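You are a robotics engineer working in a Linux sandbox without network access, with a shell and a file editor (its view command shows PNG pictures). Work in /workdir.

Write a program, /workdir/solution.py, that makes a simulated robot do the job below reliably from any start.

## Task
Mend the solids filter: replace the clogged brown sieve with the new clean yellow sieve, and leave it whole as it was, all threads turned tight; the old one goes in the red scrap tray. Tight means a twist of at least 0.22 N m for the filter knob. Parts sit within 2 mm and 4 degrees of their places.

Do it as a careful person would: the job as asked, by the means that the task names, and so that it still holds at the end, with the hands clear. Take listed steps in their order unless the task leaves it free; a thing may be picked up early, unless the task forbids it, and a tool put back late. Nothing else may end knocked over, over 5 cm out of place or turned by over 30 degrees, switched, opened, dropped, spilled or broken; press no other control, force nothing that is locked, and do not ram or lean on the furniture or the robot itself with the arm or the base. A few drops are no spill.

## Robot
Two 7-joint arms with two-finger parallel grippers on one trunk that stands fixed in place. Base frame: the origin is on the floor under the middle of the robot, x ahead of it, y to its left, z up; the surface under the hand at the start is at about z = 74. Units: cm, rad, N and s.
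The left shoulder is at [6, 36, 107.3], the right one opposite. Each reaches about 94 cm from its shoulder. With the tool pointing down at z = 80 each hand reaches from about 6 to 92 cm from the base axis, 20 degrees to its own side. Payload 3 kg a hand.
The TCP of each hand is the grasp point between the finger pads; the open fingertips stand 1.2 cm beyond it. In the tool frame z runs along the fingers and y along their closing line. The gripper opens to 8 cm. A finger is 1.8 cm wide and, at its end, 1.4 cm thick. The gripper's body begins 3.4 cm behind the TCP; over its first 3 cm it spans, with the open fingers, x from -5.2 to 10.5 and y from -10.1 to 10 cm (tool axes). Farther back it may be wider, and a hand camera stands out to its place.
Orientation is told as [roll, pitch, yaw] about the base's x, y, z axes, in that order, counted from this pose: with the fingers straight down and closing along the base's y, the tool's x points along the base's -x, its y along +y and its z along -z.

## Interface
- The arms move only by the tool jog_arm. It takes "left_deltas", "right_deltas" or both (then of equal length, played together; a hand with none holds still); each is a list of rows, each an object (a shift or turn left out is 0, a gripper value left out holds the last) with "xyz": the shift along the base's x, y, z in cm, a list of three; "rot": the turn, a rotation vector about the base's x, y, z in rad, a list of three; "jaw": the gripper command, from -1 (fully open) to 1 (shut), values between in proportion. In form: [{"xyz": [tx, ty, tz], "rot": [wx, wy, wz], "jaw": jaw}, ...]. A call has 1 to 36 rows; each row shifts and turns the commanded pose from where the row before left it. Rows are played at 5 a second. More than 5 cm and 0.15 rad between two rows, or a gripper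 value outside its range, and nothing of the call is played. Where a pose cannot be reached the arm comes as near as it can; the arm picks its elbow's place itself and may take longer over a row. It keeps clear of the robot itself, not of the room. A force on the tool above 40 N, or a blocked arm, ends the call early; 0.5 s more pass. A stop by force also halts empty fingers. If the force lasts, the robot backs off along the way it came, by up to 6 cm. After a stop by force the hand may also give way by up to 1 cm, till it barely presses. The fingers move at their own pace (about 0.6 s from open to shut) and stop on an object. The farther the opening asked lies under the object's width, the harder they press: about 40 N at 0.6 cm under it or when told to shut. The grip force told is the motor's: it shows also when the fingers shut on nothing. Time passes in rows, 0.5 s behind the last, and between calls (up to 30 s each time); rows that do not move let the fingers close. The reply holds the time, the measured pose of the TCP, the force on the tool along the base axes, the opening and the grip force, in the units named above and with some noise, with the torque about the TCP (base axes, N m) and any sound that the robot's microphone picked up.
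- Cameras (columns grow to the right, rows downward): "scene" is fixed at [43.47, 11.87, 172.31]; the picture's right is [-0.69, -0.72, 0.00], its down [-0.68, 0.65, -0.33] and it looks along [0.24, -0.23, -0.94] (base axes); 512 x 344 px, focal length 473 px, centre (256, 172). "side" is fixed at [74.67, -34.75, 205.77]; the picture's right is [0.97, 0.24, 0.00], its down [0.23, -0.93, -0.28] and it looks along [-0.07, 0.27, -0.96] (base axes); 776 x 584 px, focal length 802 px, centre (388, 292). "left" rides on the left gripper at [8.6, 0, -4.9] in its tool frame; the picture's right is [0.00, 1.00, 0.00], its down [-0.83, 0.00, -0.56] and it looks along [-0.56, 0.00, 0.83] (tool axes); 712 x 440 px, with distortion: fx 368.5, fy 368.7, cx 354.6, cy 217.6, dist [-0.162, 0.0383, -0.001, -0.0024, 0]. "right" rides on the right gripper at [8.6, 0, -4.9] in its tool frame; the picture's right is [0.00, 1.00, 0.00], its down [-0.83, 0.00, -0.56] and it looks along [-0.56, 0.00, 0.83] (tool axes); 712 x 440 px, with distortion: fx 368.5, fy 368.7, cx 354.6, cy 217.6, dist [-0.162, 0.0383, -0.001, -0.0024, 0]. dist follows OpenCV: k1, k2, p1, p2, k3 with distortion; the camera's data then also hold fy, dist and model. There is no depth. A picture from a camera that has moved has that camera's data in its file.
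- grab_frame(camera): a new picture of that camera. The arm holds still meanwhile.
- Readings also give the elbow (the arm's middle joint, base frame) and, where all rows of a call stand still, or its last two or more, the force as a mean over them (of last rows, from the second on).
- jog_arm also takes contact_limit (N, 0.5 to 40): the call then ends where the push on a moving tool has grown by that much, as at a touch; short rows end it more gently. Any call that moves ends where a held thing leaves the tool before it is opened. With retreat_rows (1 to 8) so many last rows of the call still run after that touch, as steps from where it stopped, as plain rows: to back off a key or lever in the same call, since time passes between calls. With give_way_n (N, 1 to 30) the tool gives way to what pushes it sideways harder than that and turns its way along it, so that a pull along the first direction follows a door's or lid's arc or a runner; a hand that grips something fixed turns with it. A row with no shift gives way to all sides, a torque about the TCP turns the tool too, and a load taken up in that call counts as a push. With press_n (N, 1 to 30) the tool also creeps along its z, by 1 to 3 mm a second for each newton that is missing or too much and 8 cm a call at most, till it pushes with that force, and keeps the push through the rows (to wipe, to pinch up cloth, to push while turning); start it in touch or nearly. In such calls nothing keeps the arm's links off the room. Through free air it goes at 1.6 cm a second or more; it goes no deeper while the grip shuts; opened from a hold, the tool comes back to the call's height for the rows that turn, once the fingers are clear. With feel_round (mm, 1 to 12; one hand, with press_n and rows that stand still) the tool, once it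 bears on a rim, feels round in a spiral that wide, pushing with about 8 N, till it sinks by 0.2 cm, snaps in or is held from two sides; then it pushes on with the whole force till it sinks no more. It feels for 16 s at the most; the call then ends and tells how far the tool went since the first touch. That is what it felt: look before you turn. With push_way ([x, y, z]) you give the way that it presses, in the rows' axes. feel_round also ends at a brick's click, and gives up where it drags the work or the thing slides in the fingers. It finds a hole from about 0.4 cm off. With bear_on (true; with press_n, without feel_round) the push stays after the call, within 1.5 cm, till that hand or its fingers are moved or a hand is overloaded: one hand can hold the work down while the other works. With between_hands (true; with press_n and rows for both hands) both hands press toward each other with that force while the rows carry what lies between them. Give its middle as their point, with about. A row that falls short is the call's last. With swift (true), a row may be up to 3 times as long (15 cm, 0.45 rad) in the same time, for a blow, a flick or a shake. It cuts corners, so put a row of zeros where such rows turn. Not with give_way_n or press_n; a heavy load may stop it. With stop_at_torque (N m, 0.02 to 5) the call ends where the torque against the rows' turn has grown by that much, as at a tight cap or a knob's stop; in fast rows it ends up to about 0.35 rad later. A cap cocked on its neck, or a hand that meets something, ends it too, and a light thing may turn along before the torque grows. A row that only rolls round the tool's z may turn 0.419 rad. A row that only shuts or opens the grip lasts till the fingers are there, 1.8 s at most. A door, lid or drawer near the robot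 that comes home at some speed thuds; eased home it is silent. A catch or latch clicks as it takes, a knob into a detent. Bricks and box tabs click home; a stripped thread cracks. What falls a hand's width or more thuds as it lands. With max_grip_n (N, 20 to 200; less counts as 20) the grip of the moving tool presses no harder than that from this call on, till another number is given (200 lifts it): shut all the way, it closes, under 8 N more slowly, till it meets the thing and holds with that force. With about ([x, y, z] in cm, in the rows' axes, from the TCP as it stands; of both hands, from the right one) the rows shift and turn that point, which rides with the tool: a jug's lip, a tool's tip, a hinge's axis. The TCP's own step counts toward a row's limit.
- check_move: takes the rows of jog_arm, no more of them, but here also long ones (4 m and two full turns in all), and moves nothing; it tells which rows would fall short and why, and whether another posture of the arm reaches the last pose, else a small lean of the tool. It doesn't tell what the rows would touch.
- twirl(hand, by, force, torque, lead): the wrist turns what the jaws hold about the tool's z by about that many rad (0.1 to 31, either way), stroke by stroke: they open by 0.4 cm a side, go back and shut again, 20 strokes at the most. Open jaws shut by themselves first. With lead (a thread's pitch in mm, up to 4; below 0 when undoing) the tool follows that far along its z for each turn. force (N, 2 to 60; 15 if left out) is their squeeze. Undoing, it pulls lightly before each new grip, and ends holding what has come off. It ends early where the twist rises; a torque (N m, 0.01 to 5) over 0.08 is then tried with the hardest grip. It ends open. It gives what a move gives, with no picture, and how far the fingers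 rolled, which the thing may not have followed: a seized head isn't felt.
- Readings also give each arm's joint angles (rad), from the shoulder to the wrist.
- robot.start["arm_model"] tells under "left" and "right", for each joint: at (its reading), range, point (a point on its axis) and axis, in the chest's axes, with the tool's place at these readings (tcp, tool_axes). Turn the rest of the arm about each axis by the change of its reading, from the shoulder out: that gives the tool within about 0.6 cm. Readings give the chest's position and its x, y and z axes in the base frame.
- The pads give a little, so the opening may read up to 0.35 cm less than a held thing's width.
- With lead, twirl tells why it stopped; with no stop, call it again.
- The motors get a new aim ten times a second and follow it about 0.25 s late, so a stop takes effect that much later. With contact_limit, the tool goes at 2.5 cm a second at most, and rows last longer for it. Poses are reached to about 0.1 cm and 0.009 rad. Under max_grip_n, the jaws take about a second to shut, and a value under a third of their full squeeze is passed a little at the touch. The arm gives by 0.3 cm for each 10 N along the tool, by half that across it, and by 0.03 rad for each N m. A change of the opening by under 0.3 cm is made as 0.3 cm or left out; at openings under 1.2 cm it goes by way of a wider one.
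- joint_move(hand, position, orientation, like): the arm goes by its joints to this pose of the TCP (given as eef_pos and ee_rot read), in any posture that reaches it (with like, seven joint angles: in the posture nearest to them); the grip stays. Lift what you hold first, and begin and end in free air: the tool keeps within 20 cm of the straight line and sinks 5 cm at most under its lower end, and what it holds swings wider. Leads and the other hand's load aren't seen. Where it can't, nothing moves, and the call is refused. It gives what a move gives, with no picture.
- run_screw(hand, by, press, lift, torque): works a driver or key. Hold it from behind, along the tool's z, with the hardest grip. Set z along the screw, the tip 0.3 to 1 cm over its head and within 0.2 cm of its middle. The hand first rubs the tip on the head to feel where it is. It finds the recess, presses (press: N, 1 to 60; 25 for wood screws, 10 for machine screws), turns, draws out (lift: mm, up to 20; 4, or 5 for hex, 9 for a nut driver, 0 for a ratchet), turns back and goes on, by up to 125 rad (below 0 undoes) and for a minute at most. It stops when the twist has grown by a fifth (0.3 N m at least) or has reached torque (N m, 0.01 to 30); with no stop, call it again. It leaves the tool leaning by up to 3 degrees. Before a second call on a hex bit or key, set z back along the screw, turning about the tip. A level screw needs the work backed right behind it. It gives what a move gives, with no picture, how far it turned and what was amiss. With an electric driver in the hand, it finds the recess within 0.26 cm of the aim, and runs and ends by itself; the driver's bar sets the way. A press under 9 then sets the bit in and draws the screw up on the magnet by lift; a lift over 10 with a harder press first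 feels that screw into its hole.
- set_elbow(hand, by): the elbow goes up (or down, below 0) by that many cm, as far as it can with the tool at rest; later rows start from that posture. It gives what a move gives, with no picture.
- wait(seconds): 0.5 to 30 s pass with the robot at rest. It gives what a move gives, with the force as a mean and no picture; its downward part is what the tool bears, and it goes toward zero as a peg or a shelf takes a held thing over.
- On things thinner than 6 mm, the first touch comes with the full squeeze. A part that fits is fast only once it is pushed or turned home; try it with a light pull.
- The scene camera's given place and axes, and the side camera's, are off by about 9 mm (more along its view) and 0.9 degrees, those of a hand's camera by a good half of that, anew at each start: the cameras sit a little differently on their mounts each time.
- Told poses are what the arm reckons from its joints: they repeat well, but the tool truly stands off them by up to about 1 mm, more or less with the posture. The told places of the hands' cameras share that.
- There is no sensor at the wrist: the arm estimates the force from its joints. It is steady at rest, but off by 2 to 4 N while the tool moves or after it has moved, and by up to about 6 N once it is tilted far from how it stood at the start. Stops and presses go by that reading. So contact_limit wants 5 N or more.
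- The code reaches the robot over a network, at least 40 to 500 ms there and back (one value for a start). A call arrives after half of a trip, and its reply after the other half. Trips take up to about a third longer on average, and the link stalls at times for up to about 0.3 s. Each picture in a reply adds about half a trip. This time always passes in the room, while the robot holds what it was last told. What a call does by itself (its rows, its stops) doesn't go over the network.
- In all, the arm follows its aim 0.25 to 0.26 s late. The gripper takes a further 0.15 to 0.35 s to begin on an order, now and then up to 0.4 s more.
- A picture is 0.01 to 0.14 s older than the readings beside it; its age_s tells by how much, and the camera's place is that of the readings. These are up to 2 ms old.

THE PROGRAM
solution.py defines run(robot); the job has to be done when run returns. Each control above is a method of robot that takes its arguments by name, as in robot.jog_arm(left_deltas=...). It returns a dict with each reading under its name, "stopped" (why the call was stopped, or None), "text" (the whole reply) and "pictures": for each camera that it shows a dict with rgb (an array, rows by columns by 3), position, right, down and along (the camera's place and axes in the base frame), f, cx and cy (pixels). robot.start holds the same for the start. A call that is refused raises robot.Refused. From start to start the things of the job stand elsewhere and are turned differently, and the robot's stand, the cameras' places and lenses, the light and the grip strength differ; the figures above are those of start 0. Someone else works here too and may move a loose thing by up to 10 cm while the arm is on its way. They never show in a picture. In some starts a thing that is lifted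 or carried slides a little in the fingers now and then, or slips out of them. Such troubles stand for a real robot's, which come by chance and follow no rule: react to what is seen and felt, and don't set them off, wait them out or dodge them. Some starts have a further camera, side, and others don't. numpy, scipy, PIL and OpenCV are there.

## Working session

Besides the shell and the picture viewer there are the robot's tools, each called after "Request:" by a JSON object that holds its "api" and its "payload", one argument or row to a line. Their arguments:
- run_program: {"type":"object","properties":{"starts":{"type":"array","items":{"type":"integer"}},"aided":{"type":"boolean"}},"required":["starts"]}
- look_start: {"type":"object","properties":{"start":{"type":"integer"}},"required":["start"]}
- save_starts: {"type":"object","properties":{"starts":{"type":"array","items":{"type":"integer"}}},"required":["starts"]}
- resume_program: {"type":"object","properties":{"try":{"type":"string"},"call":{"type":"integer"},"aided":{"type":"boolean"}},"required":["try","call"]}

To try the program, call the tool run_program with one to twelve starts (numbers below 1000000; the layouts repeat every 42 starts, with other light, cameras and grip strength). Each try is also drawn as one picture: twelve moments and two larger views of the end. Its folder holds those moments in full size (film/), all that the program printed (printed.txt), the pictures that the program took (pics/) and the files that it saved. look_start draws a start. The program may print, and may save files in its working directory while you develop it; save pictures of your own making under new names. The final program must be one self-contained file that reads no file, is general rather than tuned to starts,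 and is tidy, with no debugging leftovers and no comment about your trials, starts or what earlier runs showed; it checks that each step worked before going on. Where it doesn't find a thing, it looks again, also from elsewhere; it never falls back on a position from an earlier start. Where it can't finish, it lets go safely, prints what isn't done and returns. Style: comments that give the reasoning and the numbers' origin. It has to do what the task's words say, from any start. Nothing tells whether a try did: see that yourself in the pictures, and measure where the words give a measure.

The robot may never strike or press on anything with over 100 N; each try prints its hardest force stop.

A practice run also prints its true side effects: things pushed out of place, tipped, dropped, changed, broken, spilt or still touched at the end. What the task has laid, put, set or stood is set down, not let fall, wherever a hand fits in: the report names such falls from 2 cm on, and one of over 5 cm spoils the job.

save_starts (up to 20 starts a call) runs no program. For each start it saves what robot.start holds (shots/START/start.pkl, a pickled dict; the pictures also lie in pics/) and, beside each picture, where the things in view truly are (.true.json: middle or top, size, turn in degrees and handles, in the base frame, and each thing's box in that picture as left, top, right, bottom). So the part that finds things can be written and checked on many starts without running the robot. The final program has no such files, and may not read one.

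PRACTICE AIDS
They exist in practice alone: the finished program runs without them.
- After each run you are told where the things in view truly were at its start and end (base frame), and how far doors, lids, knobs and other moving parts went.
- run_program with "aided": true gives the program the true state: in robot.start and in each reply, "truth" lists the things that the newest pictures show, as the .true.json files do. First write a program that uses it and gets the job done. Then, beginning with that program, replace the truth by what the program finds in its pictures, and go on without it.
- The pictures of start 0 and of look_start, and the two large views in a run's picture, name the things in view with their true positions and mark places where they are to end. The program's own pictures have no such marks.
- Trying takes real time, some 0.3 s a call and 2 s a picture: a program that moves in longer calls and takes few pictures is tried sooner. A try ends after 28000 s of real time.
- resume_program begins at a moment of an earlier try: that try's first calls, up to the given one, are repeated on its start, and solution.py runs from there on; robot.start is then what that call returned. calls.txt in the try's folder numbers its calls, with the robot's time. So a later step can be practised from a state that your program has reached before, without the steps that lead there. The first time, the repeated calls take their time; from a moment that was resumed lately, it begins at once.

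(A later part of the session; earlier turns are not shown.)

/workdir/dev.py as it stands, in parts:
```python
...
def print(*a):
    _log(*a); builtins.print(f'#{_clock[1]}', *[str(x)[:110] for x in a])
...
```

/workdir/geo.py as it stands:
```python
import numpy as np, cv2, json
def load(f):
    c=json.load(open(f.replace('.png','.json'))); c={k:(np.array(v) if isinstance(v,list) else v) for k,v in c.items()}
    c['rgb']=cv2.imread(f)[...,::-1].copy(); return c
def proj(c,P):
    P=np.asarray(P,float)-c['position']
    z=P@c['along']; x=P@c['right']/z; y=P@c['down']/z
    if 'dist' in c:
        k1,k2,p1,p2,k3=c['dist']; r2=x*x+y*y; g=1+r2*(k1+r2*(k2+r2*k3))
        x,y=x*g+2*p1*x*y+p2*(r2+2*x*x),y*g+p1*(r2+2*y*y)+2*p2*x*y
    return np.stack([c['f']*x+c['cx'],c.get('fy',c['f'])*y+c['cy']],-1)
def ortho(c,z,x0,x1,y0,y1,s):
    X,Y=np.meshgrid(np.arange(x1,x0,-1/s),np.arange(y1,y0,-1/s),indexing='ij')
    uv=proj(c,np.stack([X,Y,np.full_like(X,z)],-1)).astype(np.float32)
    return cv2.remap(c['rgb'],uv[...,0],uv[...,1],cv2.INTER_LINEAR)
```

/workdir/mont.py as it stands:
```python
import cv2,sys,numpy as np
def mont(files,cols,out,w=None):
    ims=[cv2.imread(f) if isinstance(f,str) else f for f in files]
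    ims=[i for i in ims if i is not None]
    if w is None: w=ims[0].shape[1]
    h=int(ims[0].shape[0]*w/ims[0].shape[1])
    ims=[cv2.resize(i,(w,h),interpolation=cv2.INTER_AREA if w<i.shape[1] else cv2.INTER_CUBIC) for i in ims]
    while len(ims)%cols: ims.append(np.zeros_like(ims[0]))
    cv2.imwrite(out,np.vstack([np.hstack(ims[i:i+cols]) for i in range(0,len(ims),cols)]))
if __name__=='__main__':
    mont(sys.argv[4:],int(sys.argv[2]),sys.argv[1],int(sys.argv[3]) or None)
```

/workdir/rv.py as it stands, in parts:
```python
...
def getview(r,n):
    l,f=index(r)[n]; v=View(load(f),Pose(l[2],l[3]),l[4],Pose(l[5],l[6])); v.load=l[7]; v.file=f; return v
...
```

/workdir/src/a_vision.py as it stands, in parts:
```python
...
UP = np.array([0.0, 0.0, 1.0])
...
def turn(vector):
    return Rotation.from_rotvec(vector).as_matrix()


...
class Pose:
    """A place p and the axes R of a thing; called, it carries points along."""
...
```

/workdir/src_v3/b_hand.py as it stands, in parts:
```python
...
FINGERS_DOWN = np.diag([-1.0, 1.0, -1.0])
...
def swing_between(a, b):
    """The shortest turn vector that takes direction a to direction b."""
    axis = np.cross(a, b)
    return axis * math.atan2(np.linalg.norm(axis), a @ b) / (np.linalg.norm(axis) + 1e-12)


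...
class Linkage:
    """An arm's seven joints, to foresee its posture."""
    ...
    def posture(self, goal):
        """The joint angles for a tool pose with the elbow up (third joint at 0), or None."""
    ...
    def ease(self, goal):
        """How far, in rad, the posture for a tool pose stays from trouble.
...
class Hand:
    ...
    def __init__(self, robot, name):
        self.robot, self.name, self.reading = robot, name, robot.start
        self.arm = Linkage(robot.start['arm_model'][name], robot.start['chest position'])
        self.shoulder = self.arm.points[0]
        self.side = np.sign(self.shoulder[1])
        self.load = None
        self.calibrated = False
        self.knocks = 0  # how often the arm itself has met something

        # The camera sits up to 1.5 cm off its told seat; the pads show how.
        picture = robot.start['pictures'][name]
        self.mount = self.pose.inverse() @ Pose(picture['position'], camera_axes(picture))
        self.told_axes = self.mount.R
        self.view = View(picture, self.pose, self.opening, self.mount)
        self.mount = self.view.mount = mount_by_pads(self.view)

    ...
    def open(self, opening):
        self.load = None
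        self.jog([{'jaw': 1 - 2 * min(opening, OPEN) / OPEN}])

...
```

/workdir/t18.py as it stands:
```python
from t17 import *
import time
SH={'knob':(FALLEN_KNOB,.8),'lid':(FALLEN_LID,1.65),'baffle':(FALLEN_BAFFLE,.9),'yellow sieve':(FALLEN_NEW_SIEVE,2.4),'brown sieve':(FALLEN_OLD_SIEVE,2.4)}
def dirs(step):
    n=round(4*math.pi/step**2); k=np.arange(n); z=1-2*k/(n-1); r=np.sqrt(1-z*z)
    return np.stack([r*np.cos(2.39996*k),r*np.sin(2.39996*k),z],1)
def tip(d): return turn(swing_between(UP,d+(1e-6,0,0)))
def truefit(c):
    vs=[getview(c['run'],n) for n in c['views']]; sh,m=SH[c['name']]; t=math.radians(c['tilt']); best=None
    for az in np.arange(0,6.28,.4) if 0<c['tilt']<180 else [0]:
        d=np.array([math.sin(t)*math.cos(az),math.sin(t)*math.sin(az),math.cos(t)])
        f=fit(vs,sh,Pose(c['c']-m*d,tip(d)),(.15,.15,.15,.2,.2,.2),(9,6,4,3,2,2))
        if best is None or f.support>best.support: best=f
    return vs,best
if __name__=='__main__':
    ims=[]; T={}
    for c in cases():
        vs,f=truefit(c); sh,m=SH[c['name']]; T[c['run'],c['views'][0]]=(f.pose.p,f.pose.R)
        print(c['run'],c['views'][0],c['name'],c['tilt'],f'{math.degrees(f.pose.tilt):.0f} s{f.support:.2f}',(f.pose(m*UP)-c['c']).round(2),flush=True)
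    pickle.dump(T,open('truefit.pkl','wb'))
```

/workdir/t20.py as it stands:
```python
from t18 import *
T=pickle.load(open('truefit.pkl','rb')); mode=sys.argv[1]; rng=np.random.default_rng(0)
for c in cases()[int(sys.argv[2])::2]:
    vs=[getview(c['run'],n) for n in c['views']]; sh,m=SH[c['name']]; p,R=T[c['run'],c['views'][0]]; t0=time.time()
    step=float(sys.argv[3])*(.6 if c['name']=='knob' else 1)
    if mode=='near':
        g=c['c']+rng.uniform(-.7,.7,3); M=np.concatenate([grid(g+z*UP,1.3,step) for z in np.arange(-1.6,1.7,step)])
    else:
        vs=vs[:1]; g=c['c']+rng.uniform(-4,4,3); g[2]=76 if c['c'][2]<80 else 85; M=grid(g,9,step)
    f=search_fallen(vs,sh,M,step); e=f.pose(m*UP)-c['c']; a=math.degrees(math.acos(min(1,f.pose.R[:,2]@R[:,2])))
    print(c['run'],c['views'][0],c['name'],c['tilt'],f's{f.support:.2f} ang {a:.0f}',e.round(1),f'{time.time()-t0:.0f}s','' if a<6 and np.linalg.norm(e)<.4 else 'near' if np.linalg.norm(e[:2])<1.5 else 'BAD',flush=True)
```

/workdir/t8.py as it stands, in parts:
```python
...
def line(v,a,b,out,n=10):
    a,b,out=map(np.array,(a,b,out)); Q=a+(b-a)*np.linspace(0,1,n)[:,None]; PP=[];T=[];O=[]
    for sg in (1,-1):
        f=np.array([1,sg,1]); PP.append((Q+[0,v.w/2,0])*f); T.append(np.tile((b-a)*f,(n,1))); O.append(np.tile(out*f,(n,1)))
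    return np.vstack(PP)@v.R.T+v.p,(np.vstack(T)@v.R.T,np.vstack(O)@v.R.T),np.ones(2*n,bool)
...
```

```bash
cd /workdir && export OMP_NUM_THREADS=1; (timeout 570 python3 t20.py wide 0 .4 > o0.txt & timeout 570 python3 t20.py wide 1 .4 > o1.txt; wait); cat o0.txt o1.txt
```

```text
25/1 137 lid 54 s0.26 ang 145 [-7.6 -1.5  0.4] 9s BAD
25/101 155 lid 9 s0.40 ang 4 [ 0.1 -0.2 -0.4] 6s near
25/101 326 yellow sieve 18 s0.80 ang 180 [-0.1 -0.9 -2.2] 7s near
25/109 164 lid 171 s0.75 ang 1 [-0.1 -0.  -0.1] 7s 
25/109 289 brown sieve 0 s0.29 ang 63 [-3.   0.8  4.7] 7s BAD
25/113 155 knob 15 s0.77 ang 5 [-0.   0.   0.1] 13s 
25/113 258 baffle 13 s0.77 ang 179 [ 0.   0.3 -1.4] 10s near
25/113 343 yellow sieve 180 s0.94 ang 0 [ 0.  -0.  -0.1] 8s 
25/12 177 lid 180 s0.68 ang 2 [0.  0.  0.1] 8s 
25/13 161 knob 90 s0.63 ang 2 [ 0.2 -0.  -0.2] 14s 
25/14 121 knob 90 s0.88 ang 1 [ 0.2  0.  -0.5] 13s near
25/2 134 yellow sieve 142 s0.92 ang 1 [-0.  0. -0.] 6s 
25/3 232 yellow sieve 143 s0.98 ang 1 [-0.  -0.1  0. ] 6s 
25/6 223 lid 33 s0.63 ang 0 [ 0.  -0.1 -0. ] 8s 
25/7 113 knob 180 s0.80 ang 158 [ 0.1 -0.  -0.5] 16s near
25/7 181 baffle 18 s0.77 ang 179 [ 0.1 -0.4 -1.4] 6s near
25/7 302 yellow sieve 41 s0.80 ang 180 [ 0.2 -1.4 -1.6] 6s near
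25/9 197 baffle 10 s0.95 ang 0 [-0.1 -0.  -0.1] 6s 
25/101 114 knob 90 s0.82 ang 1 [ 0.3 -0.1 -0.6] 14s near
25/101 223 brown sieve 10 s0.66 ang 165 [ 0.3 -0.1 -2.2] 7s near
25/109 99 knob 36 s0.80 ang 14 [-0.5 -0.   0.5] 17s near
25/109 204 baffle 23 s0.79 ang 179 [-0.3 -0.6 -1.3] 10s near
25/109 355 yellow sieve 9 s0.97 ang 0 [-0.1 -0.1  0. ] 8s 
25/113 194 lid 161 s0.69 ang 7 [-0.  0.  0.] 9s near
25/113 299 brown sieve 143 s0.46 ang 56 [ 0.6  0.6 -0.7] 6s near
25/12 135 knob 180 s0.93 ang 2 [-0.   0.   0.3] 14s 
25/12 215 baffle 90 s0.24 ang 125 [-3.2  0.2  3. ] 6s BAD
25/13 200 lid 37 s0.79 ang 0 [-0.  -0.   0.1] 7s 
25/14 186 lid 35 s0.76 ang 0 [-0.   0.   0.1] 7s 
25/3 109 knob 180 s0.95 ang 1 [-0.1  0.  -0.1] 15s 
25/6 183 knob 23 s0.72 ang 11 [ 0.  -0.1  0. ] 14s near
25/6 340 yellow sieve 126 s1.00 ang 3 [ 0.1 -0.1 -0.1] 7s 
25/7 141 lid 10 s0.68 ang 1 [-0.1  0.1  0.1] 7s 
25/7 247 brown sieve 22 s0.98 ang 0 [-0.1 -0.  -0. ] 5s 
25/9 133 lid 4 s0.80 ang 1 [-0.  -0.1  0.1] 6s 
25/9 268 brown sieve 89 s0.56 ang 0 [-0.1 -0.   0. ] 5s 
```

```bash
cd /workdir && cat > t21.py <<'E'
from rv import *
S=pickle.load(open(sorted(glob.glob('shots/*/start.pkl'))[0],'rb'))
L={n:Linkage(S['arm_model'][n],S['chest position']) for n in ('left','right')}
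print(L['right'].range, L['right'].points)
for x in (40,48):
  for el in (0,.4,-.4):
    for az in (0,.5,-.5):
      z=turn(az*UP)@np.array([0,math.cos(el),math.sin(el)])  # right tool points to +y
      R0=turn(swing_between(-UP,z))@FINGERS_DOWN
      print(x,el,az,[round(L['right'].ease(Pose((x,0,99),R0@turn(r*UP))),2) for r in np.arange(8)*math.pi/4], L['right'].posture(Pose((x,0,99),R0)))
from geo import ortho
v=getview('25/12',225); c=dict(v.lens); cam=v.camera; c.update(position=cam.p,right=cam.R[:,0],down=cam.R[:,1],along=cam.R[:,2])
v2=getview('25/12',195); c2=dict(v2.lens); cam=v2.camera; c2.update(position=cam.p,right=cam.R[:,0],down=cam.R[:,1],along=cam.R[:,2])
ims=[]
for cc in (c,c2):
    im=np.ascontiguousarray(ortho(cc,75.5,63.1-16,63.1+12,-6.5-14,-6.5+14,25)[...,::-1])
    for k in range(-16,16,2):
        cv2.line(im,(0,(12-k)*25),(20,(12-k)*25),(0,0,255)); cv2.putText(im,str(k),(22,(12-k)*25),0,.4,(0,0,255)); cv2.line(im,((14-k)*25,0),((14-k)*25,20),(0,0,255)); cv2.putText(im,str(k),((14-k)*25,32),0,.4,(0,0,255))
    ims.append(im)
cv2.imwrite('v/a.png',np.hstack(ims))
E
python3 t21.py
```

```text
[[-2.862  2.862]
 [-1.728  1.728]
 [-2.862  2.862]
 [ 0.105  3.037]
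 [-2.862  2.862]
 [-0.576  3.124]
 [-3.648  2.077]] [[  6.01 -36.01 107.3 ]
 [  6.01 -36.01 107.3 ]
 [  1.13 -36.45 138.52]
 [  9.19 -35.22 139.79]
 [ 47.51 -29.52 133.35]
 [ 47.51 -29.52 133.35]
 [ 56.21 -28.25 122.64]]
40 0 0 [np.float64(0.7), np.float64(0.7), np.float64(0.7), np.float64(0.7), np.float64(0.41), np.float64(0.42), np.float64(0.7), np.float64(0.7)] [ 0.464  0.066  0.     2.634  1.996  1.378 -1.171]
40 0 0.5 [np.float64(1.0), np.float64(1.0), np.float64(1.0), np.float64(0.56), np.float64(-0.04), np.float64(1.0), np.float64(1.0), np.float64(1.0)] [ 0.373  0.272  0.     2.34   1.462  1.635 -0.543]
40 0 -0.5 [np.float64(0.44), np.float64(0.44), np.float64(0.44), np.float64(0.44), np.float64(0.44), np.float64(0.35), np.float64(0.44), np.float64(0.44)] [ 0.683 -0.063  0.     2.788  2.722  1.186 -1.904]
40 0.4 0 [np.float64(0.76), np.float64(0.76), np.float64(0.76), np.float64(0.76), np.float64(0.59), np.float64(-0.06), np.float64(0.76), np.float64(0.76)] [ 0.401  0.336  0.     2.58   2.047  1.874 -1.352]
40 0.4 0.5 [np.float64(1.07), np.float64(1.07), np.float64(1.07), np.float64(0.68), np.float64(-0.16), np.float64(0.93), np.float64(1.07), np.float64(1.07)] [ 0.343  0.5    0.     2.266  1.581  1.999 -0.661]
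40 0.4 -0.5 [np.float64(0.45), np.float64(0.45), np.float64(0.45), np.float64(0.45), np.float64(0.45), np.float64(0.45), np.float64(0.36), np.float64(0.45)] [ 0.626  0.232 -0.     2.788  2.716  1.861 -2.016]
40 -0.4 0 [np.float64(0.73), np.float64(0.73), np.float64(0.73), np.float64(0.73), np.float64(-0.17), np.float64(0.69), np.float64(0.73), np.float64(0.73)] [ 0.603 -0.093 -0.     2.603  1.818  0.899 -0.899]
40 -0.4 0.5 [np.float64(0.96), np.float64(0.96), np.float64(0.96), np.float64(0.38), np.float64(0.45), np.float64(0.96), np.float64(0.96), np.float64(0.96)] [ 0.472  0.087  0.     2.38   1.292  1.279 -0.361]
40 -0.4 -0.5 [np.float64(0.55), np.float64(0.55), np.float64(0.55), np.float64(0.55), np.float64(0.55), np.float64(-0.12), np.float64(0.55), np.float64(0.55)] [ 0.78  -0.155 -0.     2.631  2.614  0.552 -1.726]
48 0 0 [np.float64(0.93), np.float64(0.93), np.float64(0.93), np.float64(0.93), np.float64(0.33), np.float64(0.5), np.float64(0.93), np.float64(0.93)] [ 0.384  0.222  0.     2.411  1.909  1.387 -1.093]
48 0 0.5 [np.float64(1.25), np.float64(1.25), np.float64(1.25), np.float64(0.48), np.float64(0.35), np.float64(1.14), np.float64(1.25), np.float64(1.25)] [ 0.314  0.433  0.     2.085  1.419  1.679 -0.455]
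48 0 -0.5 [np.float64(0.58), np.float64(0.58), np.float64(0.58), np.float64(0.58), np.float64(0.58), np.float64(-0.02), np.float64(0.55), np.float64(0.58)] [ 0.558  0.085 -0.     2.588  2.579  1.167 -1.827]
48 0.4 0 [np.float64(0.98), np.float64(0.98), np.float64(0.98), np.float64(0.98), np.float64(0.48), np.float64(0.35), np.float64(0.98), np.float64(0.98)] [ 0.337  0.448  0.     2.361  2.016  1.843 -1.246]
48 0.4 0.5 [np.float64(1.32), np.float64(1.32), np.float64(1.32), np.float64(0.55), np.float64(-0.03), np.float64(1.06), np.float64(1.32), np.float64(1.32)] [ 0.291  0.634  0.     2.017  1.587  2.019 -0.534]
48 0.4 -0.5 [np.float64(0.55), np.float64(0.55), np.float64(0.55), np.float64(0.55), np.float64(0.55), np.float64(0.4), np.float64(0.43), np.float64(0.55)] [ 0.507  0.327 -0.     2.588  2.615  1.777 -1.948]
48 -0.4 0 [np.float64(0.94), np.float64(0.94), np.float64(0.94), np.float64(0.86), np.float64(-0.22), np.float64(0.75), np.float64(0.94), np.float64(0.94)] [ 0.495  0.081  0.     2.392  1.696  0.956 -0.84 ]
48 -0.4 0.5 [np.float64(1.2), np.float64(1.2), np.float64(1.12), np.float64(0.33), np.float64(0.5), np.float64(1.2), np.float64(1.2), np.float64(1.2)] [ 0.393  0.265  0.     2.135  1.221  1.348 -0.311]
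48 -0.4 -0.5 [np.float64(0.58), np.float64(0.58), np.float64(0.58), np.float64(0.58), np.float64(0.58), np.float64(-0.25), np.float64(0.58), np.float64(0.58)] [ 0.66   0.003  0.     2.456  2.41   0.583 -1.596]
```

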